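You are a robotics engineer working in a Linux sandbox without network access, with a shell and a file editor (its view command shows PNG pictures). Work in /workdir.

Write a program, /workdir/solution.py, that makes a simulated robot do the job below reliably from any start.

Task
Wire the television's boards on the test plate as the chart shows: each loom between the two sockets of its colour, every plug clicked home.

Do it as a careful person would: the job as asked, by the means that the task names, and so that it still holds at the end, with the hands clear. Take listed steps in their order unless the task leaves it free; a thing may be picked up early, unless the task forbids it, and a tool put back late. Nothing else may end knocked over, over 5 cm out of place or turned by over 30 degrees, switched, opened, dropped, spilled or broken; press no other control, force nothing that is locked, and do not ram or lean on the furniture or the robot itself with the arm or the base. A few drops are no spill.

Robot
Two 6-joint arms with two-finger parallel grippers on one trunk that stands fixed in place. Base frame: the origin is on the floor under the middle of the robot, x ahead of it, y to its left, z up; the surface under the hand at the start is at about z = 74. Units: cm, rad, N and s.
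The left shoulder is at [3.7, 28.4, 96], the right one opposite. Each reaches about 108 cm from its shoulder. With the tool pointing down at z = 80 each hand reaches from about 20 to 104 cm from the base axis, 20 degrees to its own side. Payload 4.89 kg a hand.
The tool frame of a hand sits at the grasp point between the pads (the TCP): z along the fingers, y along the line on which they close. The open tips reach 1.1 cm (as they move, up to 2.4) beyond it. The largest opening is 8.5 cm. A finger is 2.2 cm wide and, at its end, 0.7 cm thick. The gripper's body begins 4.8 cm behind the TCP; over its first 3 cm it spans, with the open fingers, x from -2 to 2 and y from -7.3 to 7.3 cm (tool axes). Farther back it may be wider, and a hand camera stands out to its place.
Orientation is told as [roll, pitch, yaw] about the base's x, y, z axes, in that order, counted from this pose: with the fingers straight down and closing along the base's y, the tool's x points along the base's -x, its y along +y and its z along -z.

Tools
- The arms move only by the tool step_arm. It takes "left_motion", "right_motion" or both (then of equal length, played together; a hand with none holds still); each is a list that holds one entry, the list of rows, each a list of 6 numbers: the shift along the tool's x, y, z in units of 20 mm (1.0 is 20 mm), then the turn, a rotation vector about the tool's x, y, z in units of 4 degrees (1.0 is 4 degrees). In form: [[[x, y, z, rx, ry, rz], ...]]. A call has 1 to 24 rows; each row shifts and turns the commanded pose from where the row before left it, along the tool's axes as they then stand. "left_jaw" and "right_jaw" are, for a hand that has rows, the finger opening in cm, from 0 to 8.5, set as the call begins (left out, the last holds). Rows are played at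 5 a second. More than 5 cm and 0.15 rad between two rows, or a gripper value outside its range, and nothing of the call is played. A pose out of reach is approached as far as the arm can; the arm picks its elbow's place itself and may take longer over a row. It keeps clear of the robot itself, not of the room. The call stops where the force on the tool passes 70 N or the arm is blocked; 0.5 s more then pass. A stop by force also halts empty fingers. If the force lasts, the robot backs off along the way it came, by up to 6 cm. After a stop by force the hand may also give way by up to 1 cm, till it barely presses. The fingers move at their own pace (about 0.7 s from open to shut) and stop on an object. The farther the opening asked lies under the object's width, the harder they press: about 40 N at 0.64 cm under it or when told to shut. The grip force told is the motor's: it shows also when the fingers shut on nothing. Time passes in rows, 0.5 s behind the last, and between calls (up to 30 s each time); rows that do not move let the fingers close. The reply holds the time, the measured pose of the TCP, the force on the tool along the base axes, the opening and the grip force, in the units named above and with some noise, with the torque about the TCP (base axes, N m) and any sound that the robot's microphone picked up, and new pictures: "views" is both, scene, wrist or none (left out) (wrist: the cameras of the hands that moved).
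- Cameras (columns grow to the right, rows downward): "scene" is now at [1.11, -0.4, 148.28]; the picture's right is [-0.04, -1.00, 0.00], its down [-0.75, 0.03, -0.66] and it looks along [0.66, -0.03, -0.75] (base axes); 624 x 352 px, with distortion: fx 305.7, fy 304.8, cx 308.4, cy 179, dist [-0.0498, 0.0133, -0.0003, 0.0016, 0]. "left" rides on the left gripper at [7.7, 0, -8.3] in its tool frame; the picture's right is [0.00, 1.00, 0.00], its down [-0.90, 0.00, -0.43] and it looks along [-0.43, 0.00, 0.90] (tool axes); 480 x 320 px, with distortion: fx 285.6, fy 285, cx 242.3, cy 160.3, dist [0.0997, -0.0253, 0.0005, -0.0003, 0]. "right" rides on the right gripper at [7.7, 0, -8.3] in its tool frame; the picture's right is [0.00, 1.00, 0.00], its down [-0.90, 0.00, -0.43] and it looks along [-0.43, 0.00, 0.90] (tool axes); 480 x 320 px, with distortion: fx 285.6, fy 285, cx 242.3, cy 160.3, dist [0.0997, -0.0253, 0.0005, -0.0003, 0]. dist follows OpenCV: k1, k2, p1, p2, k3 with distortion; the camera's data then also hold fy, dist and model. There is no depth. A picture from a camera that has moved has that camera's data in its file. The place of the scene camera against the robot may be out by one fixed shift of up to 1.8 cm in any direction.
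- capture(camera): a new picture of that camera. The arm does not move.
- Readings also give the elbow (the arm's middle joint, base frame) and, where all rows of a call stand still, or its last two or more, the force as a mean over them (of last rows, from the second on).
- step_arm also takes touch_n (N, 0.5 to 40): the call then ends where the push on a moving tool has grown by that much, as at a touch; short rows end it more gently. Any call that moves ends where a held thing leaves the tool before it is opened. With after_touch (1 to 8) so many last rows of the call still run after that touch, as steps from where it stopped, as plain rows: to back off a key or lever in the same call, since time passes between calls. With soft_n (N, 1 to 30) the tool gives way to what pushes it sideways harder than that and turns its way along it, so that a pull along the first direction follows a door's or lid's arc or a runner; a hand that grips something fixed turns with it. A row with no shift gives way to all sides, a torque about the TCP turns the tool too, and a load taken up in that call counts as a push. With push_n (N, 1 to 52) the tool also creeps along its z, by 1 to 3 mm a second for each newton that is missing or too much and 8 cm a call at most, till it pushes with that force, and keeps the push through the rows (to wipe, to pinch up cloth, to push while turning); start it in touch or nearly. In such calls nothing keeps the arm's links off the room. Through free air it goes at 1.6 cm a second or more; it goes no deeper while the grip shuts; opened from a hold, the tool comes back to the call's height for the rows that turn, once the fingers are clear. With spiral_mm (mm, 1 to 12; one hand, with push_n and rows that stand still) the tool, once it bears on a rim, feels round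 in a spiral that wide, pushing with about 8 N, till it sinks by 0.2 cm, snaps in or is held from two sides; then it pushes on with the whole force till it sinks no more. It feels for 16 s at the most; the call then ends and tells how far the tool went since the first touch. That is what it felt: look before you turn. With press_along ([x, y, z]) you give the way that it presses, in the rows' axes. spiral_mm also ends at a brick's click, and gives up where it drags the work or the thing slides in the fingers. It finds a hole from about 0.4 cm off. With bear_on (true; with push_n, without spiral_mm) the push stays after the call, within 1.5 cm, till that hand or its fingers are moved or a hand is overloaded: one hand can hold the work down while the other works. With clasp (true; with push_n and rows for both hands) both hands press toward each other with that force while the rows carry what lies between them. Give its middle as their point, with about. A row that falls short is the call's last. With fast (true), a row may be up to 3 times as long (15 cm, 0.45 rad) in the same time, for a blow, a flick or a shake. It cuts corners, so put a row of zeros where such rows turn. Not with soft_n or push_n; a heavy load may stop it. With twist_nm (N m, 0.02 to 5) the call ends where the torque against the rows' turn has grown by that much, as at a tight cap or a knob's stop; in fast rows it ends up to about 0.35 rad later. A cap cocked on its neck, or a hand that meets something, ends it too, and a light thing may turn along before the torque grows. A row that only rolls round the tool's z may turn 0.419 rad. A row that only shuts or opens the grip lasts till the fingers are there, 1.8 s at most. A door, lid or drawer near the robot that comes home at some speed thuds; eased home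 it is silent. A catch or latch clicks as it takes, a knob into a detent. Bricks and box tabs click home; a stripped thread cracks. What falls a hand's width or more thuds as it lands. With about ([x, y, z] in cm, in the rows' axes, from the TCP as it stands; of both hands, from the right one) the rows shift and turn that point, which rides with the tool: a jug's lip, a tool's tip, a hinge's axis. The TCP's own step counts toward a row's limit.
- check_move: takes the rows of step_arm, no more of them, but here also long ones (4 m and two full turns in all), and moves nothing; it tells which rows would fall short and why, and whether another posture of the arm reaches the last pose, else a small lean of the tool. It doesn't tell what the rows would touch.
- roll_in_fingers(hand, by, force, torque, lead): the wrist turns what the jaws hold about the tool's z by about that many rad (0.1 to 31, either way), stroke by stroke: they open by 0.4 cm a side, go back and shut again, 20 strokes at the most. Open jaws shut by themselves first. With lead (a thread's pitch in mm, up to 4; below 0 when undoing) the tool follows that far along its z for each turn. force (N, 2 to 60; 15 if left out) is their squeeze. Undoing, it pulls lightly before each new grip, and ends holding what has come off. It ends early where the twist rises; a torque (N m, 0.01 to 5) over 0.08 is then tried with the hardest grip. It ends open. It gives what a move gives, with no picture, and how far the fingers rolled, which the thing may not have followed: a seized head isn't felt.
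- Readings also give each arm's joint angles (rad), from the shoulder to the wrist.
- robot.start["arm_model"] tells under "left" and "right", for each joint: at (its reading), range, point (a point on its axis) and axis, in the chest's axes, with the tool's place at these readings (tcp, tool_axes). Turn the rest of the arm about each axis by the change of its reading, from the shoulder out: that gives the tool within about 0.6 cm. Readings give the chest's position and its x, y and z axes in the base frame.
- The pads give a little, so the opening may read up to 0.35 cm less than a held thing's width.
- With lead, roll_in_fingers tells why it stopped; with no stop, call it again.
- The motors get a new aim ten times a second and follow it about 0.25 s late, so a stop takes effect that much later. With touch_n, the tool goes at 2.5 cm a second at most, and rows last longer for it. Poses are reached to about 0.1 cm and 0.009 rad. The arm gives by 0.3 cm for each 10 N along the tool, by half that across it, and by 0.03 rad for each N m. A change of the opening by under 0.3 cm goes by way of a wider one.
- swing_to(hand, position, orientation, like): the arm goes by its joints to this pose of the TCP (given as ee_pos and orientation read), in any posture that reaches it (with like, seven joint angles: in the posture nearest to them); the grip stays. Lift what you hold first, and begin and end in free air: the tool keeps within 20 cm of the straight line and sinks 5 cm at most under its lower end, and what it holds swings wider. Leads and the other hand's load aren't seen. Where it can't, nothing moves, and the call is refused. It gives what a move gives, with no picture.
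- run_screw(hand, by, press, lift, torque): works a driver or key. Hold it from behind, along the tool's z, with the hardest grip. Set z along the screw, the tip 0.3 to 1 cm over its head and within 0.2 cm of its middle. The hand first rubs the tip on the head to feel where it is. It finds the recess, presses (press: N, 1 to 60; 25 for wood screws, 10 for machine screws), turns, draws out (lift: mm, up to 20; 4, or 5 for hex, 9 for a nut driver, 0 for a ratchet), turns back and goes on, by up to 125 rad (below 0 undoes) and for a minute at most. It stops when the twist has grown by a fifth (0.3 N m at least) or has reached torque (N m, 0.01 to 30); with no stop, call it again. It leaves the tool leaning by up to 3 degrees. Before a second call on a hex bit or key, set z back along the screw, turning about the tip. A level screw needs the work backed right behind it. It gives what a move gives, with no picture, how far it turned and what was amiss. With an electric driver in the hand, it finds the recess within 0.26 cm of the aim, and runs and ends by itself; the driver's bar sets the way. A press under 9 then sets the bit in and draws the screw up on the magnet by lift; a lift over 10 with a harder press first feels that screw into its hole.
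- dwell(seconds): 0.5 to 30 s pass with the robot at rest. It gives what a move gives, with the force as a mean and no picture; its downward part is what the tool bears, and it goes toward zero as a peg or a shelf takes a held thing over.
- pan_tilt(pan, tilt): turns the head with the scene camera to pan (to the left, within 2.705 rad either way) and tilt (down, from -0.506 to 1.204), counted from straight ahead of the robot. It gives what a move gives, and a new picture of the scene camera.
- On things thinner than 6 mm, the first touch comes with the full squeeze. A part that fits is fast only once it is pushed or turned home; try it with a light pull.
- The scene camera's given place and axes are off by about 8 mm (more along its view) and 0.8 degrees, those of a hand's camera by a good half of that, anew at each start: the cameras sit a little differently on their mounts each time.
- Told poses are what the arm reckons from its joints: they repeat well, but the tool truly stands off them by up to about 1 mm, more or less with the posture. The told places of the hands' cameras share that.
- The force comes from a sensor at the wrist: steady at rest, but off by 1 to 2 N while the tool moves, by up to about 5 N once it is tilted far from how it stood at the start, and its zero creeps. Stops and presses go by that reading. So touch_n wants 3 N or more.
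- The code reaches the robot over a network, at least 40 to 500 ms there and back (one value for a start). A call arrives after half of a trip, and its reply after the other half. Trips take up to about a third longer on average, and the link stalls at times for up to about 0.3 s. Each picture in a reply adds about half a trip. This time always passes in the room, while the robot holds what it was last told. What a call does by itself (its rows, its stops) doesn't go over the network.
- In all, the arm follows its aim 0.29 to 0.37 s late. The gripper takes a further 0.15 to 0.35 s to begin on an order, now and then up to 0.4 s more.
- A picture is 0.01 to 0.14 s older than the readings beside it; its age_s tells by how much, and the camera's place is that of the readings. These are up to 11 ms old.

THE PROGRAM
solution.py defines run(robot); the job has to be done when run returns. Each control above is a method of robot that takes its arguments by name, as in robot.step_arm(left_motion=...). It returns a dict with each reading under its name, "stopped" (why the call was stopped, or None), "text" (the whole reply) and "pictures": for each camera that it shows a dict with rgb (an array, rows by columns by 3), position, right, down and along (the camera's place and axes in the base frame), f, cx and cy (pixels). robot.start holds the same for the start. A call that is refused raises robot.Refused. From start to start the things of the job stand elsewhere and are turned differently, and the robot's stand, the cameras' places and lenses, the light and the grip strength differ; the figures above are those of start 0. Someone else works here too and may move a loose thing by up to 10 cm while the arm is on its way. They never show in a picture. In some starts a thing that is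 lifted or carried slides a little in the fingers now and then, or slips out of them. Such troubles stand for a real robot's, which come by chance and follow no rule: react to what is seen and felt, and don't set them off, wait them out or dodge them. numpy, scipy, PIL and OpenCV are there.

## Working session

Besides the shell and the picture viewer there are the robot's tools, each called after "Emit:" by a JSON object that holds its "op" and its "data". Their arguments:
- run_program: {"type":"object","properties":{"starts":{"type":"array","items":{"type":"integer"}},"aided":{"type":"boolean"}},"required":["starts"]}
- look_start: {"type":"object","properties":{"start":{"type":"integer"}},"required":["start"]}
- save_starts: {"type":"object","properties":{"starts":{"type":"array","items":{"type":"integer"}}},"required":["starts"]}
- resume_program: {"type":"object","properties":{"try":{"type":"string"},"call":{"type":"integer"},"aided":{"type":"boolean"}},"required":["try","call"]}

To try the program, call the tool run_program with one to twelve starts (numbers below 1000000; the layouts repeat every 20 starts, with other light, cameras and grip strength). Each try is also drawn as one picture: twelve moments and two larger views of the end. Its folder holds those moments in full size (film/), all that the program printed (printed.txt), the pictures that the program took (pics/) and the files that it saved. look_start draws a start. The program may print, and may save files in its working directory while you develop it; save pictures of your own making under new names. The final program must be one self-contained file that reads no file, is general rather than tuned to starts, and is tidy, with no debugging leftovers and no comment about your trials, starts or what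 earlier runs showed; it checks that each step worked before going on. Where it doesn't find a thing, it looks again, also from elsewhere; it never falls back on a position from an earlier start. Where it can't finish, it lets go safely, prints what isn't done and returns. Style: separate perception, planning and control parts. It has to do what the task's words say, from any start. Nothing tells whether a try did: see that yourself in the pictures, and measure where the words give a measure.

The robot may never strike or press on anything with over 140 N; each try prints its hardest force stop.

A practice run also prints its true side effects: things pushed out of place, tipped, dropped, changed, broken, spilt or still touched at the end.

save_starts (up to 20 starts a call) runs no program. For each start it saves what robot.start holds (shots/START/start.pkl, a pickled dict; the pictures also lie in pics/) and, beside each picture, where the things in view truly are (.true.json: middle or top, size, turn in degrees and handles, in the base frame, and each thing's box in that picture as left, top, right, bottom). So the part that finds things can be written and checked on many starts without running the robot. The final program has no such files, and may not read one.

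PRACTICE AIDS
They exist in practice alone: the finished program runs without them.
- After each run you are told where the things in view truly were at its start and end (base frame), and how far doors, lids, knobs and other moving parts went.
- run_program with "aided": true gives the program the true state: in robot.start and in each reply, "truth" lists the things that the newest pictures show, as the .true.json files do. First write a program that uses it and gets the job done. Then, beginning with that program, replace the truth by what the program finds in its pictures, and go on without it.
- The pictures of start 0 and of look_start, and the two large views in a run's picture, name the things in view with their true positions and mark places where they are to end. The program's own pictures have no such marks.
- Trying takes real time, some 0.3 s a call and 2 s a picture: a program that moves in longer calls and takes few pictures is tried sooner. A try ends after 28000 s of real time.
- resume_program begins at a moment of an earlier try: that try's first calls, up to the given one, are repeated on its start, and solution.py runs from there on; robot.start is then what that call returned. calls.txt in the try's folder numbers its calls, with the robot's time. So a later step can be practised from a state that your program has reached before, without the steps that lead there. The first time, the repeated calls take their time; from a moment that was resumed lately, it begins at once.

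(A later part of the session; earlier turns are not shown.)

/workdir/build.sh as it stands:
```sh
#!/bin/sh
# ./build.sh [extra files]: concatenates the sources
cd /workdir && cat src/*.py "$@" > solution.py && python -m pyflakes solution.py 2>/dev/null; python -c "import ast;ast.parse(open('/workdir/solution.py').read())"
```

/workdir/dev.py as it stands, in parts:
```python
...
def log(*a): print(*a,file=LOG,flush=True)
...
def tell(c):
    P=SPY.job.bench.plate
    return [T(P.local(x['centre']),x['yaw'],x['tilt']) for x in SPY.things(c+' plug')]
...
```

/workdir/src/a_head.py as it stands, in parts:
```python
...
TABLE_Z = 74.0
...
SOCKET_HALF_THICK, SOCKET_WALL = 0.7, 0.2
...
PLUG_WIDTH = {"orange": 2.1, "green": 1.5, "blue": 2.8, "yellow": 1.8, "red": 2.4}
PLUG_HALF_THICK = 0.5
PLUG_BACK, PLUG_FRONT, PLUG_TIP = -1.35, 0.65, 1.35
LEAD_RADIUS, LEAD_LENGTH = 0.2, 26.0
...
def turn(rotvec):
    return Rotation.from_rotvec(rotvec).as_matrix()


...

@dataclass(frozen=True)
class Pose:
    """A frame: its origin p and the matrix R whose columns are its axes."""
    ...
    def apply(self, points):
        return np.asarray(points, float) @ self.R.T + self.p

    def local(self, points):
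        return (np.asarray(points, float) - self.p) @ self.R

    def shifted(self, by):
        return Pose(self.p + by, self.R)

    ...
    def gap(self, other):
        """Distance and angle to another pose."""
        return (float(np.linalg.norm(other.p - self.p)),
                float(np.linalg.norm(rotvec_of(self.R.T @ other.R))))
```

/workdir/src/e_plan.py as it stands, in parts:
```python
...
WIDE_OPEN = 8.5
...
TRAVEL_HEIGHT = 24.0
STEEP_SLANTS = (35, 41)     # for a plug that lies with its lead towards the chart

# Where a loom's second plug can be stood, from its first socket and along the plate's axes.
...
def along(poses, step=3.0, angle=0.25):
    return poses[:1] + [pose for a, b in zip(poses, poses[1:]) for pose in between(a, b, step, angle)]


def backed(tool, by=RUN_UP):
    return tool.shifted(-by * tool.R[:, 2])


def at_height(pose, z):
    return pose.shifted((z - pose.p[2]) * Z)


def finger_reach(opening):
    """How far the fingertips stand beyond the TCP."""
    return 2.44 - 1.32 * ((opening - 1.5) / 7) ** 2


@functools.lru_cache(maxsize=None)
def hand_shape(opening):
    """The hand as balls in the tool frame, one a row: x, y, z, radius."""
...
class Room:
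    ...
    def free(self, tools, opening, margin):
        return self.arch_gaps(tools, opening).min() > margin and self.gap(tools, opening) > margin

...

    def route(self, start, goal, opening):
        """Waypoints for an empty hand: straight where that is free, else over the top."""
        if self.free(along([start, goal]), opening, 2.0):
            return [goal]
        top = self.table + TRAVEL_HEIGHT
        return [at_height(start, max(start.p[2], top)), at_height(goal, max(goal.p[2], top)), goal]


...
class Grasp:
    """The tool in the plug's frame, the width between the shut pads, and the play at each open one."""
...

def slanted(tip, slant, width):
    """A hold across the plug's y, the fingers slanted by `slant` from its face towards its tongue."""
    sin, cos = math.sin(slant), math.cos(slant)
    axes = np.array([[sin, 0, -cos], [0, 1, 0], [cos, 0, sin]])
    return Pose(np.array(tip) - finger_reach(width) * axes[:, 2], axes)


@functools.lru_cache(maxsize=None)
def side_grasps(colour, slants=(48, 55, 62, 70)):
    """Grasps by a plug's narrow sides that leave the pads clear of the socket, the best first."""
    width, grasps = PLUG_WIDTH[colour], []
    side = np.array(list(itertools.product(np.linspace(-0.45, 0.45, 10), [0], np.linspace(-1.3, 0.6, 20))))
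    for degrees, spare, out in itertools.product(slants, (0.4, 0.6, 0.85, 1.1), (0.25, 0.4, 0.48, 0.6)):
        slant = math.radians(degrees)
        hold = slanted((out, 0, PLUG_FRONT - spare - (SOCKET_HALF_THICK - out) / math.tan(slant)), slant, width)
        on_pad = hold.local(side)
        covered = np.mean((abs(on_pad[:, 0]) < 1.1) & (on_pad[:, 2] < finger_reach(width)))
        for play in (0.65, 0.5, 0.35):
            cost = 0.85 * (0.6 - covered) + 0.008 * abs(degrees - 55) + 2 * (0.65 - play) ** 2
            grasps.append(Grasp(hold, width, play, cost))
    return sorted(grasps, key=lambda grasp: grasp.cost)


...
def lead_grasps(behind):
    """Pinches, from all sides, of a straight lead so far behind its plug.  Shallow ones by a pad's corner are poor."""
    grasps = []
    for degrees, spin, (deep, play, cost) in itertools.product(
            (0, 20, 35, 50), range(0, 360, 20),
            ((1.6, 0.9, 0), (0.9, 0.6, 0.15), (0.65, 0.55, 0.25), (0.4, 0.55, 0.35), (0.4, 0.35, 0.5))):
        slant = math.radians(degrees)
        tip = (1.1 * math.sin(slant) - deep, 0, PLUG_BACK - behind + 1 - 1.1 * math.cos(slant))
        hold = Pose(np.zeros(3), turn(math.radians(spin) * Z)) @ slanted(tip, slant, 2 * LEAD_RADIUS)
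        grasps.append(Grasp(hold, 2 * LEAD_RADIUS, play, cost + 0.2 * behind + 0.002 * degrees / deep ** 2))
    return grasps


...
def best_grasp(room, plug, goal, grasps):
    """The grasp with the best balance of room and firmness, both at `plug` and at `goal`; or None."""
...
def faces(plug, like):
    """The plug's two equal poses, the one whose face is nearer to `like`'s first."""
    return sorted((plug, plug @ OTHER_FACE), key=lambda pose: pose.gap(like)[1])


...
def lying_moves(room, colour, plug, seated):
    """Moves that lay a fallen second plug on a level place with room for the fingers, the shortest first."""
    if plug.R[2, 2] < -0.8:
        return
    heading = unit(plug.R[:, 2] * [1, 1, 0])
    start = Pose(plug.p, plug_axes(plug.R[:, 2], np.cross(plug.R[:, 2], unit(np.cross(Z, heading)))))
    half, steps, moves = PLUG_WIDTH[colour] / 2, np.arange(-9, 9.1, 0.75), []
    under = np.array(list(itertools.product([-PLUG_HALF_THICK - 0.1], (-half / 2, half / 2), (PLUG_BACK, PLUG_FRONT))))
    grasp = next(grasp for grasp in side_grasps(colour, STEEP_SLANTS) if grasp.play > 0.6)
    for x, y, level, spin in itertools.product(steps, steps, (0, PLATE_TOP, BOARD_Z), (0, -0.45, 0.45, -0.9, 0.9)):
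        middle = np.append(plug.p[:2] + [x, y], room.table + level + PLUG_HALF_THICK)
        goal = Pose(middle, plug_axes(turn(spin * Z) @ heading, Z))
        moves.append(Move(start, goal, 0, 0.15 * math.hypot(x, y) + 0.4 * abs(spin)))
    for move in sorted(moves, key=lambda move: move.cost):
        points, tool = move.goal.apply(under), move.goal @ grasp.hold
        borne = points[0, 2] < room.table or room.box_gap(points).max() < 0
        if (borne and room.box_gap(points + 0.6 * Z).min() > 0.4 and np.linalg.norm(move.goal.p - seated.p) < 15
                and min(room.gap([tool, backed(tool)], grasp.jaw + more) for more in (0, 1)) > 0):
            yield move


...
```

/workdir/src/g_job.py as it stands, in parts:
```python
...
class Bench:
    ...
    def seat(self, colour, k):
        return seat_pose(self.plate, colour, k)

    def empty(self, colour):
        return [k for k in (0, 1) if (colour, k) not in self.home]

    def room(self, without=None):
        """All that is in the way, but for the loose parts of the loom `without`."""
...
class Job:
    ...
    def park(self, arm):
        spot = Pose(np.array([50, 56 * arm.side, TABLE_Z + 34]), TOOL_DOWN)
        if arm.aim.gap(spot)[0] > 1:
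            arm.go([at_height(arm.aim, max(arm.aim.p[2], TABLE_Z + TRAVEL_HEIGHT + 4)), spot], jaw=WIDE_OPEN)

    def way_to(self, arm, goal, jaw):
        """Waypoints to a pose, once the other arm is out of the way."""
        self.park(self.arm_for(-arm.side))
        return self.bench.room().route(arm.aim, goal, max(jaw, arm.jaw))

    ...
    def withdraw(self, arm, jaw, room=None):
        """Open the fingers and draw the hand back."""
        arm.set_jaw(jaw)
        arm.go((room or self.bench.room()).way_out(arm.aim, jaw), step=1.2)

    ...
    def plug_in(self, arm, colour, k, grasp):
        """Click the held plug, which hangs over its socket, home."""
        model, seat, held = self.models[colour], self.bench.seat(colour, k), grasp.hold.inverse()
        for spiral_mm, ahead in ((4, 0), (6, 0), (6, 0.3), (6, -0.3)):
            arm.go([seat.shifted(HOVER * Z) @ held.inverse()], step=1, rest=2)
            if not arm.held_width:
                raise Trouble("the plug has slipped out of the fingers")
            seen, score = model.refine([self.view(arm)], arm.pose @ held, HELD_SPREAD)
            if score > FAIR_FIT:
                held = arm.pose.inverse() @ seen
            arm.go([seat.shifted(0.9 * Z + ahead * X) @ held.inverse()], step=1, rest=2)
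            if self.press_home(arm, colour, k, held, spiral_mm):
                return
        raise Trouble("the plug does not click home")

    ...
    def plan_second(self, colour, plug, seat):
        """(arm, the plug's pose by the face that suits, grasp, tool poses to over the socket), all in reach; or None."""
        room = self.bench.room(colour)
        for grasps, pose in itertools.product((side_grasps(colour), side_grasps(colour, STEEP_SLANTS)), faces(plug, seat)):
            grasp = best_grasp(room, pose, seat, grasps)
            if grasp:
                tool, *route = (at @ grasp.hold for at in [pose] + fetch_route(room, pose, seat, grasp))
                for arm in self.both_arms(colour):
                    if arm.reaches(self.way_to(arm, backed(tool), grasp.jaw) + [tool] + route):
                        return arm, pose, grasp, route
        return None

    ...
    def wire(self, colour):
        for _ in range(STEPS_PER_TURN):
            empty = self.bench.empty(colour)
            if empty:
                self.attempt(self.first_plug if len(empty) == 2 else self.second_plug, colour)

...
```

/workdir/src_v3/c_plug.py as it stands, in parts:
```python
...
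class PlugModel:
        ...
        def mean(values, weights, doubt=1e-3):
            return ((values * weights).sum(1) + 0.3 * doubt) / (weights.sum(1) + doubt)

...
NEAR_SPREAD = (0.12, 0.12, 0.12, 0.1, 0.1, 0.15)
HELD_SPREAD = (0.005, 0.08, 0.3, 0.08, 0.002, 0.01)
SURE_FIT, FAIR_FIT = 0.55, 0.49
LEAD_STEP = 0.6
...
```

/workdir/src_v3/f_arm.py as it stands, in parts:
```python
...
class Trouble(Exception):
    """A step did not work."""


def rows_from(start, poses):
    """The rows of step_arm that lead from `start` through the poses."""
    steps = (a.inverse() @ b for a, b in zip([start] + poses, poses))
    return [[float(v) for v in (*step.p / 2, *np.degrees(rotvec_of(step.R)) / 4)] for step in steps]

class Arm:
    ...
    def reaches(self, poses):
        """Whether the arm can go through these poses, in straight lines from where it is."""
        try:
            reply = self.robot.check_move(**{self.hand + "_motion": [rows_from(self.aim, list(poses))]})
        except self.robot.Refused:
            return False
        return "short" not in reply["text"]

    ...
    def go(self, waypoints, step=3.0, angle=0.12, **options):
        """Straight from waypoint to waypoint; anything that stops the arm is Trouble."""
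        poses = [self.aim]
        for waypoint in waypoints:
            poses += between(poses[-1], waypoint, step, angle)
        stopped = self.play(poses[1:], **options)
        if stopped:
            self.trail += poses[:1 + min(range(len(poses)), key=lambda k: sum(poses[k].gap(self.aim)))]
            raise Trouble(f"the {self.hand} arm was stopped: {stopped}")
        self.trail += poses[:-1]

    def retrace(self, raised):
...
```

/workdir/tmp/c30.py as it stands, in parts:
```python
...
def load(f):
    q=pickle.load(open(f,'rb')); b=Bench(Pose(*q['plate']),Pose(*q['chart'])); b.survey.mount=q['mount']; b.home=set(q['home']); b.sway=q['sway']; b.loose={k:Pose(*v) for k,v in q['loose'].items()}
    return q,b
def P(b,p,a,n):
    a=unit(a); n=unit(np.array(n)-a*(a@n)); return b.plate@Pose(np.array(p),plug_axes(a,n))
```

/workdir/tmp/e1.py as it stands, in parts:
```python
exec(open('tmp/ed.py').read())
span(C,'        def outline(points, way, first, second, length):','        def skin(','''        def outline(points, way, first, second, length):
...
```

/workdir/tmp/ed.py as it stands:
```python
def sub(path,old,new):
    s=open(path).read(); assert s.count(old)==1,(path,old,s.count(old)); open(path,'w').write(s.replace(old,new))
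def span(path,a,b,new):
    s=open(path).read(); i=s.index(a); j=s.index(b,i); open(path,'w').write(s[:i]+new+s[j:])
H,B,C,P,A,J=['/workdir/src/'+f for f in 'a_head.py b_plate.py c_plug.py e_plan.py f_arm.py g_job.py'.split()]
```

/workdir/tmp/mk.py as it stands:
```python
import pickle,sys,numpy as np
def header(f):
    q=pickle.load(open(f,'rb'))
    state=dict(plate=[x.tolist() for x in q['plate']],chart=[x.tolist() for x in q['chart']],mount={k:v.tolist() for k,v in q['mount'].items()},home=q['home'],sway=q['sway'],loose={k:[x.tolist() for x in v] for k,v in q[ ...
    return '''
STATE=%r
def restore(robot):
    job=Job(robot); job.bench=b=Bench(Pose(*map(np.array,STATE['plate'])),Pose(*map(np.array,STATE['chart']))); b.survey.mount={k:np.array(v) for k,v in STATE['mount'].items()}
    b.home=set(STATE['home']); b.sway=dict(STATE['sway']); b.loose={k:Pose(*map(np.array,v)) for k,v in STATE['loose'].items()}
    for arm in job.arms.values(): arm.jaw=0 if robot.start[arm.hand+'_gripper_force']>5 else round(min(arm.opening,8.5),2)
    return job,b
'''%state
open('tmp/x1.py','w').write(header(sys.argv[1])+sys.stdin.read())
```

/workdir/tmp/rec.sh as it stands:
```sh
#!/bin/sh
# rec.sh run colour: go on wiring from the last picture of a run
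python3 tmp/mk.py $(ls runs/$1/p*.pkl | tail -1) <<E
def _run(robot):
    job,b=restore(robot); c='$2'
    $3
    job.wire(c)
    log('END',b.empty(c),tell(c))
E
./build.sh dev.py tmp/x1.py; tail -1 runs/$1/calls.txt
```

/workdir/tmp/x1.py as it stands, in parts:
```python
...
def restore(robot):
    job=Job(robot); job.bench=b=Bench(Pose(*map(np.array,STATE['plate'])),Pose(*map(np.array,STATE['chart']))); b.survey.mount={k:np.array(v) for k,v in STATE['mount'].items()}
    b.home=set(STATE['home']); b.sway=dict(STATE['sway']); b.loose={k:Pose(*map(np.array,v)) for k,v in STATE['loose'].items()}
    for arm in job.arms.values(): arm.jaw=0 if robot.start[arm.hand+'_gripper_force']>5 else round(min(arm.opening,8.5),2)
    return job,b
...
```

```bash
cd /workdir && python3 - <<'E'
exec(open('tmp/ed.py').read())
sub(P,'''STEEP_SLANTS = (35, 41)     # for a plug that lies with its lead towards the chart
''','''SHOULDER, WRIST_BEHIND, EASY_REACH = np.array([3.7, 28.4, 96.0]), 24.2, 85.0

# Kinds of grasp, in the order of preference: the fingers' slants, and their spin about the plug (degrees).
BY_SIDES, STEEPLY = ((48, 55, 62, 70), 0), ((35, 41), 0)
GRASP_KINDS = (BY_SIDES, STEEPLY, ((38, 48, 62), 90), ((38, 48, 62), -90))
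''')
sub(P,'''def finger_reach(opening):''','''def raised(tool, z, side):
    """A tool pose at least this high, drawn towards the robot if the arm on that side would have to stretch."""
    tool = at_height(tool, max(tool.p[2], z))
    ahead, aside, up = backed(tool, WRIST_BEHIND).p - SHOULDER * [1, side, 1]
    return tool.shifted(-np.clip(ahead - math.sqrt(max(EASY_REACH ** 2 - aside ** 2 - up ** 2, 0)), 0, 15) * X)


def finger_reach(opening):''')
span(P,'    def route(self','@dataclass','''    def route(self, start, goal, opening, side):
        """Waypoints for an empty hand: straight where that is free, else over the top."""
        if self.free(along([start, goal]), opening, 2.0):
            return [goal]
        return [raised(tool, self.table + TRAVEL_HEIGHT, side) for tool in (start, goal)] + [goal]


''')
span(P,'def slanted(','@functools.lru_cache(maxsize=None)\ndef lead_grasps','''def slanted(tip, slant, width, spin):
    """A hold across the plug's y, the fingers slanted from its face towards its tongue; then spun about its z."""
    sin, cos = math.sin(slant), math.cos(slant)
    axes = np.array([[sin, 0, -cos], [0, 1, 0], [cos, 0, sin]])
    return Pose(np.zeros(3), turn(math.radians(spin) * Z)) @ Pose(np.array(tip) - finger_reach(width) * axes[:, 2], axes)


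@functools.lru_cache(maxsize=None)
def body_grasps(colour, kind=BY_SIDES):
    """Grasps by a plug's narrow sides or, with a spin, its faces that leave the pads clear of the socket; the best first."""
    slants, spin = kind
    width, deep = (2 * PLUG_HALF_THICK, PLUG_WIDTH[colour] / 2) if spin else (PLUG_WIDTH[colour], PLUG_HALF_THICK)
    side = np.array(list(itertools.product(np.linspace(-0.9, 0.9, 10) * deep, [0], np.linspace(-1.3, 0.6, 20))))
    grasps = []
    for degrees, spare, out in itertools.product(slants, (0.4, 0.6, 0.85, 1.1),
                                                 (-0.5, -0.15, 0.2, 0.5) if spin else (0.25, 0.4, 0.48, 0.6)):
        slant = math.radians(degrees)
        tip = (out, 0, PLUG_FRONT - spare - min((deep + SOCKET_WALL - out) / math.tan(slant), 1.1 * math.cos(slant)))
        on_pad = slanted(tip, slant, width, 0).local(side)
        covered = np.mean((abs(on_pad[:, 0]) < 1.1) & (on_pad[:, 2] < finger_reach(width)))
        for play in (0.65, 0.5, 0.35):
            cost = 0.85 * (0.6 - covered) + 0.008 * abs(degrees - 55) + 2 * (0.65 - play) ** 2
            grasps.append(Grasp(slanted(tip, slant, width, spin), width, play, cost))
    return sorted(grasps, key=lambda grasp: grasp.cost)


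''')
sub(P,'''        hold = Pose(np.zeros(3), turn(math.radians(spin) * Z)) @ slanted(tip, slant, 2 * LEAD_RADIUS)
''','''        hold = slanted(tip, slant, 2 * LEAD_RADIUS, spin)
''')
sub(P,'side_grasps(colour, STEEP_SLANTS)','body_grasps(colour, STEEPLY)')
s=open(P).read().replace('side_grasps','body_grasps'); open(P,'w').write(s)
sub(J,'''        for grasps, pose in itertools.product((side_grasps(colour), side_grasps(colour, STEEP_SLANTS)), faces(plug, seat)):
            grasp = best_grasp(room, pose, seat, grasps)''','''        for pose, kind in itertools.product(faces(plug, seat), GRASP_KINDS):
            grasp = best_grasp(room, pose, seat, body_grasps(colour, kind))''')
sub(J,'arm.go([at_height(arm.aim, max(arm.aim.p[2], TABLE_Z + TRAVEL_HEIGHT + 4)), spot], jaw=WIDE_OPEN)','arm.go([raised(arm.aim, TABLE_Z + TRAVEL_HEIGHT + 4, arm.side), spot], jaw=WIDE_OPEN)')
sub(J,'route(arm.aim, goal, max(jaw, arm.jaw))','route(arm.aim, goal, max(jaw, arm.jaw), arm.side)')
sub(C,'HELD_SPREAD = (0.005, 0.08, 0.3, 0.08, 0.002, 0.01)','HELD_SPREAD = (0.005, 0.08, 0.3, 0.08, 0.002, 0.01)\nHELD_BY_FACES_SPREAD = (0.08, 0.005, 0.3, 0.002, 0.08, 0.01)')
sub(J,'''        for spiral_mm, ahead in ((4, 0)''','''        spread = HELD_SPREAD if abs(held.R[1, 1]) > 0.5 else HELD_BY_FACES_SPREAD
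        for spiral_mm, ahead in ((4, 0)''')
sub(J,'arm.pose @ held, HELD_SPREAD)','arm.pose @ held, spread)')
E
cat > tmp/c31.py <<'E'
exec(open('tmp/c30.py').read())
q,b=load('runs/045_start38/p054_b_look_closely.pkl'); c='blue'; room=b.room(c); seat=b.seat(c,1)
S={'A':P(b,[6.51,7.8,1.33],[-.7,.54,-.47],[-.39,.27,.88]),'B':P(b,[3.83,8.23,1.99],[-.91,.41,-.11],[-.09,.06,.99]),'C':P(b,[6.2,8.45,1.21],[-.92,.21,-.33],[-.32,.08,.94]),'D':P(b,[6.59,8.43,1.83],[-.97,-.26,-.04],[-.19,.59,.79]),'S':P(b,[5.7,8.3,1.95],[0,0,-1],[-1,0,0])}
for k,p in S.items():
    for f,kind in itertools.product(faces(p,seat),GRASP_KINDS):
        g=best_grasp(room,f,seat,body_grasps(c,kind))
        if g: print(k,f.R[:,0],kind,(round(np.degrees(np.arcsin(g.hold.R[2,2]))),g.hold.apply([0,0,finger_reach(g.width)]),g.play,round(g.cost,2),round(room.gap([f@g.hold],g.jaw),2)),'tool z',(f@g.hold).R[:,2],(seat@g.hold).R[:,2])
E
python3 tmp/c31.py; python3 - <<'E'
src=lambda d:''.join(open(d+'/'+f).read() for f in ['a_head.py','b_plate.py','c_plug.py','e_plan.py'])
import numpy as np
a={};b={}
import sys,types
for d,ns in(('src',a),('src_v3',b)):
    m=types.ModuleType(d); sys.modules[d]=m; exec(src(d),m.__dict__); ns.update(m.__dict__)
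x=a['body_grasps']('red'); y=b['side_grasps']('red')
print(max(np.abs(p.hold.p-q.hold.p).max()+abs(p.cost-q.cost) for p,q in zip(x,y)))
E
```

```text
A [-0.39  0.27  0.88] ((48, 55, 62, 70), 0) (48, array([ 0.6 ,  0.  , -0.04]), 0.65, np.float64(0.36), 0.22) tool z [-0.26  0.22 -0.94] [ 0.67  0.   -0.74]
A [-0.39  0.27  0.88] ((35, 41), 0) (41, array([ 0.48,  0.  , -0.  ]), 0.65, np.float64(0.39), 0.22) tool z [-0.17  0.15 -0.97] [ 0.75  0.   -0.66]
B [-0.09  0.06  0.99] ((48, 55, 62, 70), 0) (48, array([0.6 , 0.  , 0.16]), 0.65, np.float64(0.35), 0.53) tool z [-0.61  0.26 -0.75] [ 0.67  0.   -0.74]
B [-0.09  0.06  0.99] ((35, 41), 0) (41, array([ 0.4,  0. , -0.1]), 0.65, np.float64(0.35), 0.47) tool z [-0.53  0.22 -0.82] [ 0.75  0.   -0.66]
C [-0.32  0.08  0.94] ((48, 55, 62, 70), 0) (55, array([0.6 , 0.  , 0.18]), 0.65, np.float64(0.23), 0.44) tool z [-0.57  0.12 -0.81] [ 0.57  0.   -0.82]
C [-0.32  0.08  0.94] ((35, 41), 0) (41, array([0.6 , 0.  , 0.13]), 0.65, np.float64(0.45), 0.52) tool z [-0.36  0.08 -0.93] [ 0.75  0.   -0.66]
S [-1. -0.  0.] ((48, 55, 62, 70), 0) (70, array([ 0.25,  0.  , -0.11]), 0.65, np.float64(0.14), 0.37) tool z [ 0.34  0.   -0.94] [ 0.34  0.   -0.94]
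S [-1. -0.  0.] ((38, 48, 62), 90) (62, array([-0.  , -0.5 , -0.47]), 0.65, np.float64(0.23), 0.46) tool z [ 0.   -0.47 -0.88] [ 0.   -0.47 -0.88]
S [-1. -0.  0.] ((38, 48, 62), -90) (62, array([-0.  ,  0.5 , -0.47]), 0.65, np.float64(0.23), 0.46) tool z [-0.    0.47 -0.88] [-0.    0.47 -0.88]
S [1. 0. 0.] ((48, 55, 62, 70), 0) (70, array([0.25, 0.  , 0.09]), 0.65, np.float64(0.06), 0.92) tool z [-0.34 -0.   -0.94] [ 0.34  0.   -0.94]
S [1. 0. 0.] ((38, 48, 62), 90) (62, array([-0.  , -0.5 , -0.47]), 0.65, np.float64(0.23), 0.46) tool z [-0.    0.47 -0.88] [ 0.   -0.47 -0.88]
S [1. 0. 0.] ((38, 48, 62), -90) (62, array([-0.  ,  0.5 , -0.47]), 0.65, np.float64(0.23), 0.46) tool z [ 0.   -0.47 -0.88] [-0.    0.47 -0.88]
0.0
```

```bash
cd /workdir && ls runs/050_start38/*.pkl | tail -2; sh tmp/rec.sh 050_start38 blue "b.loose[c]=b.plate@Pose(np.array([2.79,6.17,1.95]),plug_axes(unit([-.8,.6,0]),Z))"
```

```text
runs/050_start38/p052_b_look_closely.pkl
runs/050_start38/p066_b_set_down_anew.pkl
491 903.4 s step_arm
```

Emit:
{"op": "resume_program", "data": {"try": "050_start38", "call": 488, "aided": true}}

```text
start 38: the program ran to its end; ended at 1325 s after 165 calls; force stops 0; side effects: none; picture: runs/051_start38/film.png
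truly, at the start (base frame, cm): red loom middle [57.3, 38.0, 74.3]; red plug middle [53.5, 30.3, 74.5], turned 65.0 degrees; red plug middle [57.2, 29.8, 74.5], turned -58.0 degrees; yellow loom middle [67.6, 36.1, 74.3]; yellow plug middle [69.6, 28.2, 74.5], turned -79.0 degrees; yellow plug middle [74.0, 29.7, 74.5], turned 129.0 degrees; blue loom middle [70.5, -32.4, 74.4]; blue plug middle [70.1, -23.9, 74.6], turned 76.0 degrees; blue plug middle [73.0, -24.5, 74.5], turned 76.0 degrees; green loom middle [64.8, -28.6, 74.5]; green plug middle [58.0, -22.9, 74.5], turned 54.0 degrees; green plug middle [62.1, -20.8, 74.5], turned 34.0 degrees; orange loom middle [84.1, -26.7, 74.3]; orange plug middle [78.0, -20.7, 74.5], turned 41.0 degrees; orange plug middle [81.9, -18.4, 74.5], turned -86.0 degrees; wiring chart middle [94.7, 6.8, 87.3], turned -90.0 degrees
truly, at the end (base frame, cm): blue loom middle [72.2, -1.5, 82.3]; blue plug middle [73.5, 3.5, 77.3], turned 179.0 degrees; blue plug middle [66.0, -1.5, 77.2], turned -179.0 degrees; green loom middle [69.4, -31.6, 74.3]; green plug middle [62.1, -27.0, 74.5], turned 15.0 degrees; green plug middle [65.3, -24.3, 74.5], turned 114.0 degrees; orange loom middle [84.1, -26.7, 74.3]; orange plug middle [78.0, -20.7, 74.5], turned 41.0 degrees; orange plug middle [81.9, -18.4, 74.5], turned -86.0 degrees; wiring chart middle [94.7, 6.8, 87.3], turned -90.0 degrees
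blue: the left arm was stopped: out of reach
blue: the right arm was stopped: out of reach
blue: the left arm was stopped: out of reach
```

```bash
cd /workdir && cut -c1-220 runs/051_start38/log.txt | head -60
```

```text
[0] second_plug blue
[0] look_closely right blue [71.22 10.22 75.99]
   look_closely -> [P([1.51 4.62 2.32] a[-0.99 -0.16 -0.06] n[-0.10 0.26 0.96]) [. .]]
   truth [[5.05 -0.56 3.26] y179 t2, [1.57 4.55 2.26] y115 t85]
[8] set_down_anew blue [. .] P([1.51 4.62 2.32] a[-0.99 -0.16 -0.06] n[-0.10 0.26 0.96]) P([5.00 -0.50 3.32] a[0 0 -1.00] n[-1.00 0 0]) P([-2.50 -5.50 3.32] a[0 0 -1.00] n[-1.00 0 0])
[8] shift_plug 15
      [9] check: right hand would fall short: row 3, 4, 5, 6, 7 (row 3: joint 3 at its end (1 is at the shoulder); short by 19.6 cm and 0.035 rad; no clear posture reaches the l
[14] close_on left P([1.51 4.62 2.32] a[-0.99 -0.16 -0.06] n[-0.06 -0.01 1.00]) G(slant35 at[-0.02 0 -2.55] play0.55 c0.68)
   opening 0.31 off [0.04 -0.04 -0.04]
   way_out 3 [2.28 7.67 2.33] tool z [-0.55 0.16 -0.82]
      [21] ['left hand out of reach, approached as far as the arm can: row 11 (row 11: joint 3 at its end (1 is at the shoulder); short by 1.1 cm and 0.0 rad)']
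   TROUBLE in shift_plug the left arm was stopped: out of reach
   TROUBLE in set_down_anew the left arm was stopped: out of reach
   TROUBLE in second_plug the left arm was stopped: out of reach
[21] let_go
   way_out 2 [-0.03 0.03 5.83] tool z [-0.55 0.16 -0.82]
      [23] ['left hand out of reach, approached as far as the arm can: row 3 (row 3: joint 3 at its end (1 is at the shoulder); short by 1.2 cm and 0.0 rad)']
[23] second_plug blue
[23] look_closely right blue [69.95 8.67 76.36]
   look_closely -> [P([3.50 7.13 2.50] a[-0.98 0.18 0.01] n[-0.09 -0.43 -0.90]) [. . .]]
   truth [[5.05 -0.56 3.26] y179 t2, [3.57 7.05 2.46] y80 t90]
      [35] check: right hand would fall short: row 1, 2, 3, 4, 5, 6 (row 1: joint 3 at its end (1 is at the shoulder); short by 10.1 cm and 0.0 rad; another posture of the arm re
      [36] ['right hand out of reach, approached as far as the arm can: row 2 (row 2: joint 3 at its end (1 is at the shoulder); short by 1.0 cm and 0.0 rad)']
   TROUBLE in second_plug the right arm was stopped: out of reach
[36] let_go
[36] second_plug blue
[36] look_closely right blue [71.93 11.18 76.54]
   look_closely -> [P([3.46 7.14 2.54] a[-0.98 0.19 0.01] n[0.10 0.46 0.88]) [. .]]
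   truth [[5.05 -0.56 3.26] y179 t2, [3.57 7.05 2.46] y80 t90]
[42] set_down_anew blue [. .] P([3.46 7.14 2.54] a[-0.98 0.19 0.01] n[0.10 0.46 0.88]) P([5.00 -0.50 3.32] a[0 0 -1.00] n[-1.00 0 0]) P([-2.50 -5.50 3.32] a[0 0 -1.00] n[-1.00 0 0])
[42] shift_plug 15
      [43] check: right hand would fall short: row 3, 4, 5, 6, 7 (row 3: joint 3 at its end (1 is at the shoulder); short by 20.3 cm and 0.035 rad; no clear posture reaches the l
      [46] check: left hand would fall short: row 3, 4 (row 3: joint 3 at its end (1 is at the shoulder); short by 11.7 cm and 0.0 rad; another posture of the arm reaches the las
      [47] check: right hand would fall short: row 3, 4, 5, 6, 7 (row 3: joint 3 at its end (1 is at the shoulder); short by 11.1 cm and 0.0 rad; no clear posture reaches the las
[50] close_on left P([3.46 7.14 2.54] a[-0.98 0.19 0.01] n[0.01 0 1.00]) G(slant20 at[-0.27 0 -2.68] play0.55 c0.60)
   opening 0.31 off [-0.07 0.02 -0.07]
   way_out 3 [-2.64 7.58 2.25] tool z [-0.33 -0.09 -0.94]
   shift_plug -> P([2.70 5.64 1.95] a[-0.97 -0.25 0] n[0 0 1.00])
   truth [[5.05 -0.56 3.26] y179 t2, [1.67 6.75 3.26] y92 t90]
[58] second_plug blue
[58] look_closely right blue [71.13 9.70 75.99]
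   look_closely -> [P([1.61 6.83 3.32] a[-1.00 -0.02 0] n[0.01 -0.21 -0.98]) [. .]]
   truth [[5.05 -0.56 3.26] y179 t2, [1.67 6.75 3.26] y92 t90]
      [67] check: right hand would fall short: row 2, 3, 4, 5, 6 (row 2: joint 3 at its end (1 is at the shoulder); short by 1.7 cm and 0.314 rad; another posture of the arm reac
      [70] check: left hand would fall short: row 3 (row 3: joint 3 at its end (1 is at the shoulder); short by 0.9 cm and 0.0 rad; another posture of the arm reaches the last po
[70] set_down_anew blue [. .] P([1.61 6.83 3.32] a[-1.00 -0.02 0] n[0.01 -0.21 -0.98]) P([5.00 -0.50 3.32] a[0 0 -1.00] n[-1.00 0 0]) P([-2.50 -5.50 3.32] a[0 0 -1.00] n[-1.00 0 0])
[70] shift_plug 15
      [71] check: right hand would fall short: row 2, 3, 4, 5, 6, 7 (row 2: joint 3 at its end (1 is at the shoulder); short by 2.4 cm and 0.017 rad; no clear posture reaches the
      [72] check: left hand would fall short: row 3 (row 3: joint 3 at its end (1 is at the shoulder); short by 3.8 cm and 0.0 rad; another posture of the arm reaches the last po
      [73] check: right hand would fall short: row 2, 3, 4, 5, 6, 7 (row 2: joint 3 at its end (1 is at the shoulder); short by 3.3 cm and 0.017 rad; no clear posture reaches the
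[75] close_on left P([1.61 6.83 3.32] a[-1.00 -0.02 0] n[0 0 1.00]) G(slant20 at[-0.26 -0.09 -2.68] play0.55 c0.60)
   opening 0.31 off [0 0.05 0.02]
   way_out 2 [-0.61 2.39 5.28] tool z [-0.44 -0.15 -0.88]
   shift_plug -> P([3.11 6.82 1.95] a[-0.91 0.42 0] n[0 0 1.00])
   truth [[5.05 -0.56 3.26] y179 t2, [3.68 8.15 2.46] y73 t91]
[83] second_plug blue
[83] look_closely right blue [71.54 10.88 75.99]
      [92] check: right hand would fall short: row 1 (row 1: joint 3 at its end (1 is at the shoulder); short by 1.2 cm and 0.14 rad; no clear posture reaches the last pose from 
   look_closely -> [P([3.55 8.16 2.53] a[-0.97 0.25 0.04] n[-0.15 -0.42 -0.89]) [. . .]]
   truth [[5.05 -0.56 3.26] y179 t2, [3.68 8.15 2.46] y73 t91]
```

```bash
cd /workdir && cut -c1-200 runs/051_start38/log.txt | sed -n '61,200p' | grep -v check:
```

```text
[95] set_down_anew blue [. . .] P([3.55 8.16 2.53] a[-0.97 0.25 0.04] n[-0.15 -0.42 -0.89]) P([5.00 -0.50 3.32] a[0 0 -1.00] n[-1.00 0 0]) P([-2.50 -5.50 3.32] a[0 0 -1.00] n[-1.00 0 0])
[95] shift_plug 15
[100] close_on left P([3.55 8.16 2.53] a[-0.97 0.25 0.04] n[0.04 -0.01 1.00]) G(slant20 at[-0.26 -0.09 -2.68] play0.55 c0.60)
   opening 0.31 off [0.03 0.12 0.09]
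   way_out 3 [4.75 2.78 0.40] tool z [-0.43 0.18 -0.88]
      [107] ['left hand out of reach, approached as far as the arm can: row 9 (row 9: joint 3 at its end (1 is at the shoulder); short by 0.5 cm and 0.0 rad)']
   TROUBLE in shift_plug the left arm was stopped: out of reach
   TROUBLE in set_down_anew the left arm was stopped: out of reach
   TROUBLE in second_plug the left arm was stopped: out of reach
[107] let_go
      [109] ['left hand out of reach, approached as far as the arm can: row 1 (row 1: joint 3 at its end (1 is at the shoulder); short by 0.8 cm and 0.0 rad)']
[109] second_plug blue
[109] look_closely right blue [71.98 12.21 76.57]
   look_closely -> [P([5.29 9.14 2.19] a[-0.77 0.64 0.02] n[-0.32 -0.36 -0.88]) [. .]]
   truth [[5.05 -0.56 3.26] y179 t2, [5.28 9.04 2.16] y49 t91]
[118] set_down_anew blue [. .] P([5.29 9.14 2.19] a[-0.77 0.64 0.02] n[-0.32 -0.36 -0.88]) P([5.00 -0.50 3.32] a[0 0 -1.00] n[-1.00 0 0]) P([-2.50 -5.50 3.32] a[0 0 -1.00] n[-1.00 0 0])
[118] shift_plug 15
[127] close_on right P([5.29 9.14 2.19] a[-0.77 0.64 0.02] n[0.32 0.36 0.88]) G(slant35 at[0.18 -0.15 -2.55] play0.55 c1.05)
   opening 0.31 off [0.02 0 0.23]
      [134] ["stopped in row 4 (right hand): the force on the tool changed by as much as was asked; the commanded pose now lies on the row's line, as far along as the tool got"]
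   shift_plug -> P([5.70 7.80 1.95] a[0 0 -1.00] n[-0.90 0.43 0])
   truth [[5.05 -0.56 3.26] y179 t2, [4.87 7.24 2.16] y115 t88]
[137] second_plug blue
[137] look_closely right blue [74.12 11.86 75.99]
   look_closely -> [P([4.80 7.27 2.23] a[-0.96 -0.29 -0.03] n[-0.10 0.20 0.97]) [. .]]
   truth [[5.05 -0.56 3.26] y179 t2, [4.87 7.24 2.16] y115 t88]
   refine 0.62 by [-0.01 -0.02 -0.02] [0 0 0] P([4.83 7.26 2.22] a[-0.96 -0.29 -0.03] n[-0.09 0.20 0.97]) truth [[4.87 7.24 2.16] y115 t88]
[153] close_on left P([4.83 7.26 2.22] a[-0.96 -0.29 -0.03] n[-0.09 0.20 0.97]) G(slant41 at[0.48 0 -0.45] play0.65 c0.47)
   opening 2.81 off [-0.06 -0.12 0.08]
[159] plug_in left blue 1 G(slant41 at[0.48 0 -0.45] play0.65 c0.47)
   refine 0.66 by [0 0.04 -0.06] [0 0 0] P([-2.51 -5.57 6.04] a[-0.01 0 -1.00] n[-1.00 0 0.01]) truth [[-2.36 -5.64 5.96] y-180 t1]
   press (4,) True went [-0.17 0.08 -1.32] force [-0.10 1.30 2.30] opening 2.81
   truth [[5.05 -0.56 3.26] y179 t2, [-2.46 -5.54 3.16] y-179 t1]
END [] [[5.05 -0.56 3.26] y179 t2, [-2.46 -5.54 3.16] y-179 t0]
real time 573 s
```

View /workdir/runs/051_start38/film.png

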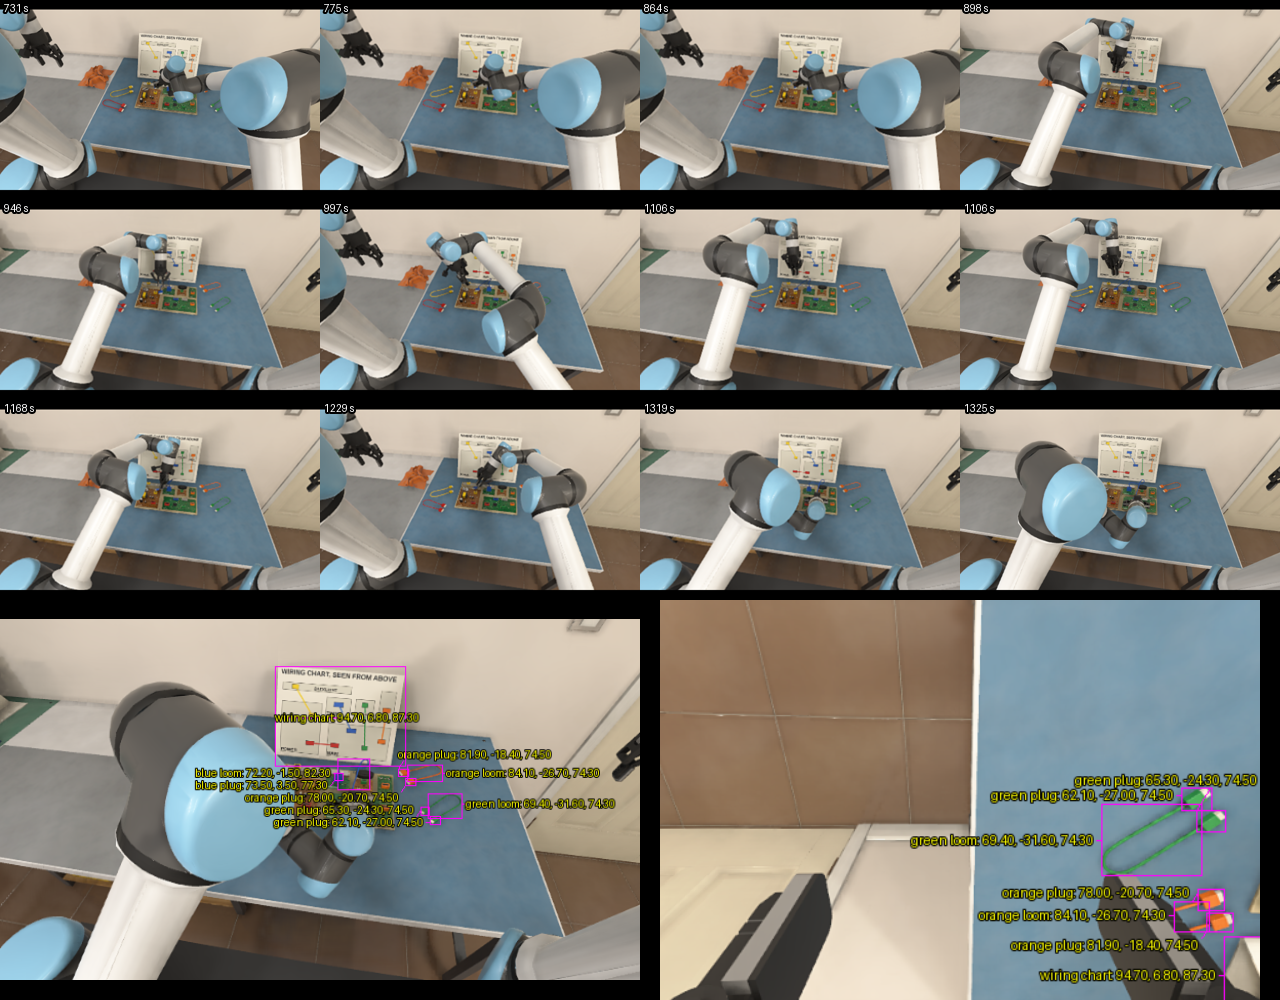

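```bash
cd /workdir && python3 - <<'E'
exec(open('tmp/ed.py').read())
sub(P,'24.2, 85.0','24.2, 81.0')
sub(A,'''    """A step did not work."""

''','''    """A step did not work."""


class OutOfReach(Trouble):
    """The arm has gone as far as it can."""

''')
sub(A,'''            raise Trouble(f"the {self.hand} arm was stopped: {stopped}")
        self.trail += poses[:-1]
''','''            raise (OutOfReach if stopped == "out of reach" else Trouble)(f"the {self.hand} arm was stopped: {stopped}")
        self.trail += poses[:-1]

    def go_towards(self, waypoints, **options):
        """As near to each waypoint in turn as the arm reaches."""
        for waypoint in waypoints:
            with contextlib.suppress(OutOfReach):
                self.go([waypoint], **options)
''')
sub(J,'arm.go([raised(arm.aim','arm.go_towards([raised(arm.aim')
sub(J,'arm.go((room or self.bench.room()).way_out','arm.go_towards((room or self.bench.room()).way_out')
E
python3 tmp/mk.py runs/041_start38/p079_b_look_closely.pkl <<'E'
def _run(robot):
    job,b=restore(robot); c='blue'
    job.wire(c)
    log('END',b.empty(c),tell(c))
    for c in ('green','orange'): job.wire(c); log('END',b.empty(c),tell(c))
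E
./build.sh dev.py tmp/x1.py
```

```text
(no output)
```

Emit:
{"op": "resume_program", "data": {"try": "041_start38", "call": 76, "aided": true}}

```text
start 38: the program ran to its end; ended at 826 s after 277 calls; force stops 0; side effects: none; picture: runs/052_start38/film.png
truly, at the start (base frame, cm): red loom middle [57.3, 38.0, 74.3]; red plug middle [53.5, 30.3, 74.5], turned 65.0 degrees; red plug middle [57.2, 29.8, 74.5], turned -58.0 degrees; yellow loom middle [67.6, 36.1, 74.3]; yellow plug middle [69.6, 28.2, 74.5], turned -79.0 degrees; yellow plug middle [74.0, 29.7, 74.5], turned 129.0 degrees; blue loom middle [70.5, -32.4, 74.4]; blue plug middle [70.1, -23.9, 74.6], turned 76.0 degrees; blue plug middle [73.0, -24.5, 74.5], turned 76.0 degrees; green loom middle [64.8, -28.6, 74.5]; green plug middle [58.0, -22.9, 74.5], turned 54.0 degrees; green plug middle [62.1, -20.8, 74.5], turned 34.0 degrees; orange loom middle [84.1, -26.7, 74.3]; orange plug middle [78.0, -20.7, 74.5], turned 41.0 degrees; orange plug middle [81.9, -18.4, 74.5], turned -86.0 degrees; wiring chart middle [94.7, 6.8, 87.3], turned -90.0 degrees
truly, at the end (base frame, cm): red loom middle [57.3, 38.0, 74.3]; red plug middle [53.5, 30.3, 74.5], turned 65.0 degrees; red plug middle [57.2, 29.8, 74.5], turned -58.0 degrees; yellow loom middle [67.6, 36.1, 74.3]; yellow plug middle [69.6, 28.2, 74.5], turned -79.0 degrees; yellow plug middle [74.0, 29.7, 74.5], turned 129.0 degrees; blue loom middle [77.6, 8.4, 78.5]; blue plug middle [73.5, 3.6, 77.3], turned -180.0 degrees; blue plug middle [69.7, 14.8, 76.5], turned 57.0 degrees; green loom middle [67.8, -7.0, 84.7]; green plug middle [61.0, -6.5, 77.3], turned 180.0 degrees; green plug middle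 [74.0, -5.0, 77.3], turned 179.0 degrees; orange loom middle [68.6, -13.6, 84.8]; orange plug middle [63.5, -11.8, 77.2], turned 180.0 degrees; orange plug middle [73.0, -12.0, 77.2], turned 179.0 degrees; wiring chart middle [94.7, 6.8, 87.3], turned -90.0 degrees
blue: the right arm was stopped: what it held has slipped
blue: the plug lies where neither it nor its lead can be taken
blue: the plug lies where neither it nor its lead can be taken
blue: the plug lies where neither it nor its lead can be taken
blue: the fingers met something short of the plug
blue: the fingers met something short of the plug
blue: the fingers met something short of the plug
blue: the fingers met something short of the plug
```

```bash
cd /workdir && cut -c1-200 runs/052_start38/log.txt | grep -v 'force on the tool changed' | head -70
```

```text
[0] second_plug blue
[0] look_closely right blue [72.43 11.56 76.89]
   look_closely -> [P([6.54 7.79 1.31] a[-0.70 0.54 -0.47] n[-0.39 0.26 0.88]) [. .]]
   truth [[4.95 -0.56 3.26] y180 t4, [6.48 7.74 1.36] y143 t66]
   refine 0.59 by [0.06 -0.04 0.05] [2.00 2.00 0] P([6.46 7.81 1.34] a[-0.73 0.53 -0.43] n[-0.35 0.24 0.90]) truth [[6.48 7.74 1.36] y143 t66]
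      [10] check: right hand would fall short: row 3, 4 (row 3: joint 3 at its end (1 is at the shoulder); short by 3.7 cm and 0.0 rad; another posture of the arm reaches the las
      [13] check: left hand would fall short: row 3 (row 3: joint 3 at its end (1 is at the shoulder); short by 2.3 cm and 0.0 rad; another posture of the arm reaches the last po
[14] close_on right P([6.46 7.81 1.34] a[-0.73 0.53 -0.43] n[-0.35 0.24 0.90]) G(slant41 at[0.60 0 -0.07] play0.65 c0.45)
   opening 2.85 off [0.16 -0.06 -0.03]
      [20] ['stopped in row 10 (right hand): the held thing left the tool; the commanded pose is now the measured one']
   TROUBLE in second_plug the right arm was stopped: what it held has slipped
[20] let_go
[22] second_plug blue
[22] look_closely right blue [74.97 11.85 75.35]
   look_closely -> [P([5.96 8.34 1.88] a[-0.81 0.58 -0.05] n[0.33 0.52 0.79]) [. .]]
   truth [[5.05 -0.46 3.26] y-180 t3, [5.98 8.24 1.86] y58 t87]
[28] set_down_anew blue [. .] P([5.96 8.34 1.88] a[-0.81 0.58 -0.05] n[0.33 0.52 0.79]) P([5.00 -0.50 3.32] a[0 0 -1.00] n[-1.00 0 0]) P([-2.50 -5.50 3.32] a[0 0 -1.00] n[-1.00 0 0])
[28] shift_plug 15
   TROUBLE in shift_plug the plug lies where neither it nor its lead can be taken
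   TROUBLE in set_down_anew the plug lies where neither it nor its lead can be taken
   TROUBLE in second_plug the plug lies where neither it nor its lead can be taken
[28] let_go
[28] second_plug blue
[28] look_closely right blue [74.39 12.40 75.92]
   look_closely -> [P([5.95 8.34 1.88] a[-0.81 0.59 -0.04] n[-0.34 -0.52 -0.79]) [. .]]
   truth [[5.05 -0.46 3.26] y-180 t3, [5.98 8.24 1.86] y58 t87]
[34] set_down_anew blue [. .] P([5.95 8.34 1.88] a[-0.81 0.59 -0.04] n[-0.34 -0.52 -0.79]) P([5.00 -0.50 3.32] a[0 0 -1.00] n[-1.00 0 0]) P([-2.50 -5.50 3.32] a[0 0 -1.00] n[-1.00 0 0])
[34] shift_plug 15
      [35] check: right hand would fall short: row 2, 3, 4, 5, 6 (row 2: joint 3 at its end (1 is at the shoulder); short by 0.5 cm and 0.244 rad; another posture of the arm reac
      [38] check: left hand would fall short: row 3 (row 3: joint 3 at its end (1 is at the shoulder); short by 2.5 cm and 0.0 rad; another posture of the arm reaches the last po
   TROUBLE in shift_plug the plug lies where neither it nor its lead can be taken
   TROUBLE in set_down_anew the plug lies where neither it nor its lead can be taken
   TROUBLE in second_plug the plug lies where neither it nor its lead can be taken
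[38] let_go
[38] second_plug blue
[38] look_closely right blue [74.38 12.40 75.92]
   look_closely -> [P([5.94 8.34 1.92] a[-0.81 0.59 -0.04] n[-0.34 -0.52 -0.78]) [. .]]
   truth [[5.05 -0.46 3.26] y-180 t3, [5.98 8.24 1.86] y58 t87]
[45] set_down_anew blue [. .] P([5.94 8.34 1.92] a[-0.81 0.59 -0.04] n[-0.34 -0.52 -0.78]) P([5.00 -0.50 3.32] a[0 0 -1.00] n[-1.00 0 0]) P([-2.50 -5.50 3.32] a[0 0 -1.00] n[-1.00 0 0])
[45] shift_plug 15
      [46] check: right hand would fall short: row 2, 3, 4, 5, 6 (row 2: joint 3 at its end (1 is at the shoulder); short by 0.4 cm and 0.244 rad; another posture of the arm reac
      [49] check: left hand would fall short: row 3 (row 3: joint 3 at its end (1 is at the shoulder); short by 2.5 cm and 0.0 rad; another posture of the arm reaches the last po
   TROUBLE in shift_plug the plug lies where neither it nor its lead can be taken
   TROUBLE in set_down_anew the plug lies where neither it nor its lead can be taken
   TROUBLE in second_plug the plug lies where neither it nor its lead can be taken
[49] let_go
[49] second_plug blue
[49] look_closely right blue [74.36 12.40 75.96]
   look_closely -> [P([5.96 8.34 1.91] a[-0.81 0.59 -0.04] n[-0.34 -0.51 -0.79]) [. .]]
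   truth [[5.05 -0.46 3.26] y-180 t3, [5.98 8.24 1.86] y58 t87]
[56] set_down_anew blue [. .] P([5.96 8.34 1.91] a[-0.81 0.59 -0.04] n[-0.34 -0.51 -0.79]) P([5.00 -0.50 3.32] a[0 0 -1.00] n[-1.00 0 0]) P([-2.50 -5.50 3.32] a[0 0 -1.00] n[-1.00 0 0])
[56] shift_plug 15
      [57] check: right hand would fall short: row 2, 3, 4, 5, 6 (row 2: joint 3 at its end (1 is at the shoulder); short by 0.4 cm and 0.244 rad; another posture of the arm reac
      [60] check: left hand would fall short: row 3 (row 3: joint 3 at its end (1 is at the shoulder); short by 2.5 cm and 0.0 rad; another posture of the arm reaches the last po
      [61] check: right hand would fall short: row 3 (row 3: joint 3 at its end (1 is at the shoulder); short by 1.9 cm and 0.0 rad; another posture of the arm reaches the last p
[64] close_on left P([5.93 8.30 1.95] a[-0.81 0.59 -0.04] n[-0.03 0.02 1.00]) G(slant20 at[-0.02 0 -4.98] play0.35 c1.47)
   opening 0.31 off [-0.02 0.04 0]
   way_out 3 [-8.02 0.24 2.25] tool z [-0.02 0.34 -0.94]
   shift_plug -> P([3.71 11.34 1.95] a[-0.04 1.00 0] n[0 0 1.00])
   truth [[5.05 -0.56 3.26] y-180 t3, [1.78 10.25 2.56] y56 t90]
[74] second_plug blue
[74] look_closely right blue [72.13 15.40 75.99]
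   look_closely -> [P([1.71 10.28 2.66] a[-0.82 0.57 0.02] n[-0.36 -0.48 -0.80]) [. .]]
   truth [[5.05 -0.56 3.26] y-180 t3, [1.78 10.25 2.56] y56 t90]
[83] set_down_anew blue [. .] P([1.71 10.28 2.66] a[-0.82 0.57 0.02] n[-0.36 -0.48 -0.80]) P([5.00 -0.50 3.32] a[0 0 -1.00] n[-1.00 0 0]) P([-2.50 -5.50 3.32] a[0 0 -1.00] n[-1.00 0 0])
[83] shift_plug 15
      [84] check: right hand would fall short: row 3, 4, 6, 7 (row 3: joint 3 at its end (1 is at the shoulder); short by 3.7 cm and 0.0 rad; no clear posture reaches the last po
      [87] check: left hand would fall short: row 3 (row 3: joint 3 at its end (1 is at the shoulder); short by 4.6 cm and 0.0 rad; another posture of the arm reaches the last po
      [88] check: right hand would fall short: row 1, 2, 3, 4 (row 1: joint 3 at its end (1 is at the shoulder); short by 7.3 cm and 0.052 rad; another posture of the arm reaches
[90] close_on left P([1.68 10.25 2.69] a[-0.82 0.57 0.02] n[0.02 -0.01 1.00]) G(slant0 at[-0.38 -0.14 -3.85] play0.55 c0.83)
```

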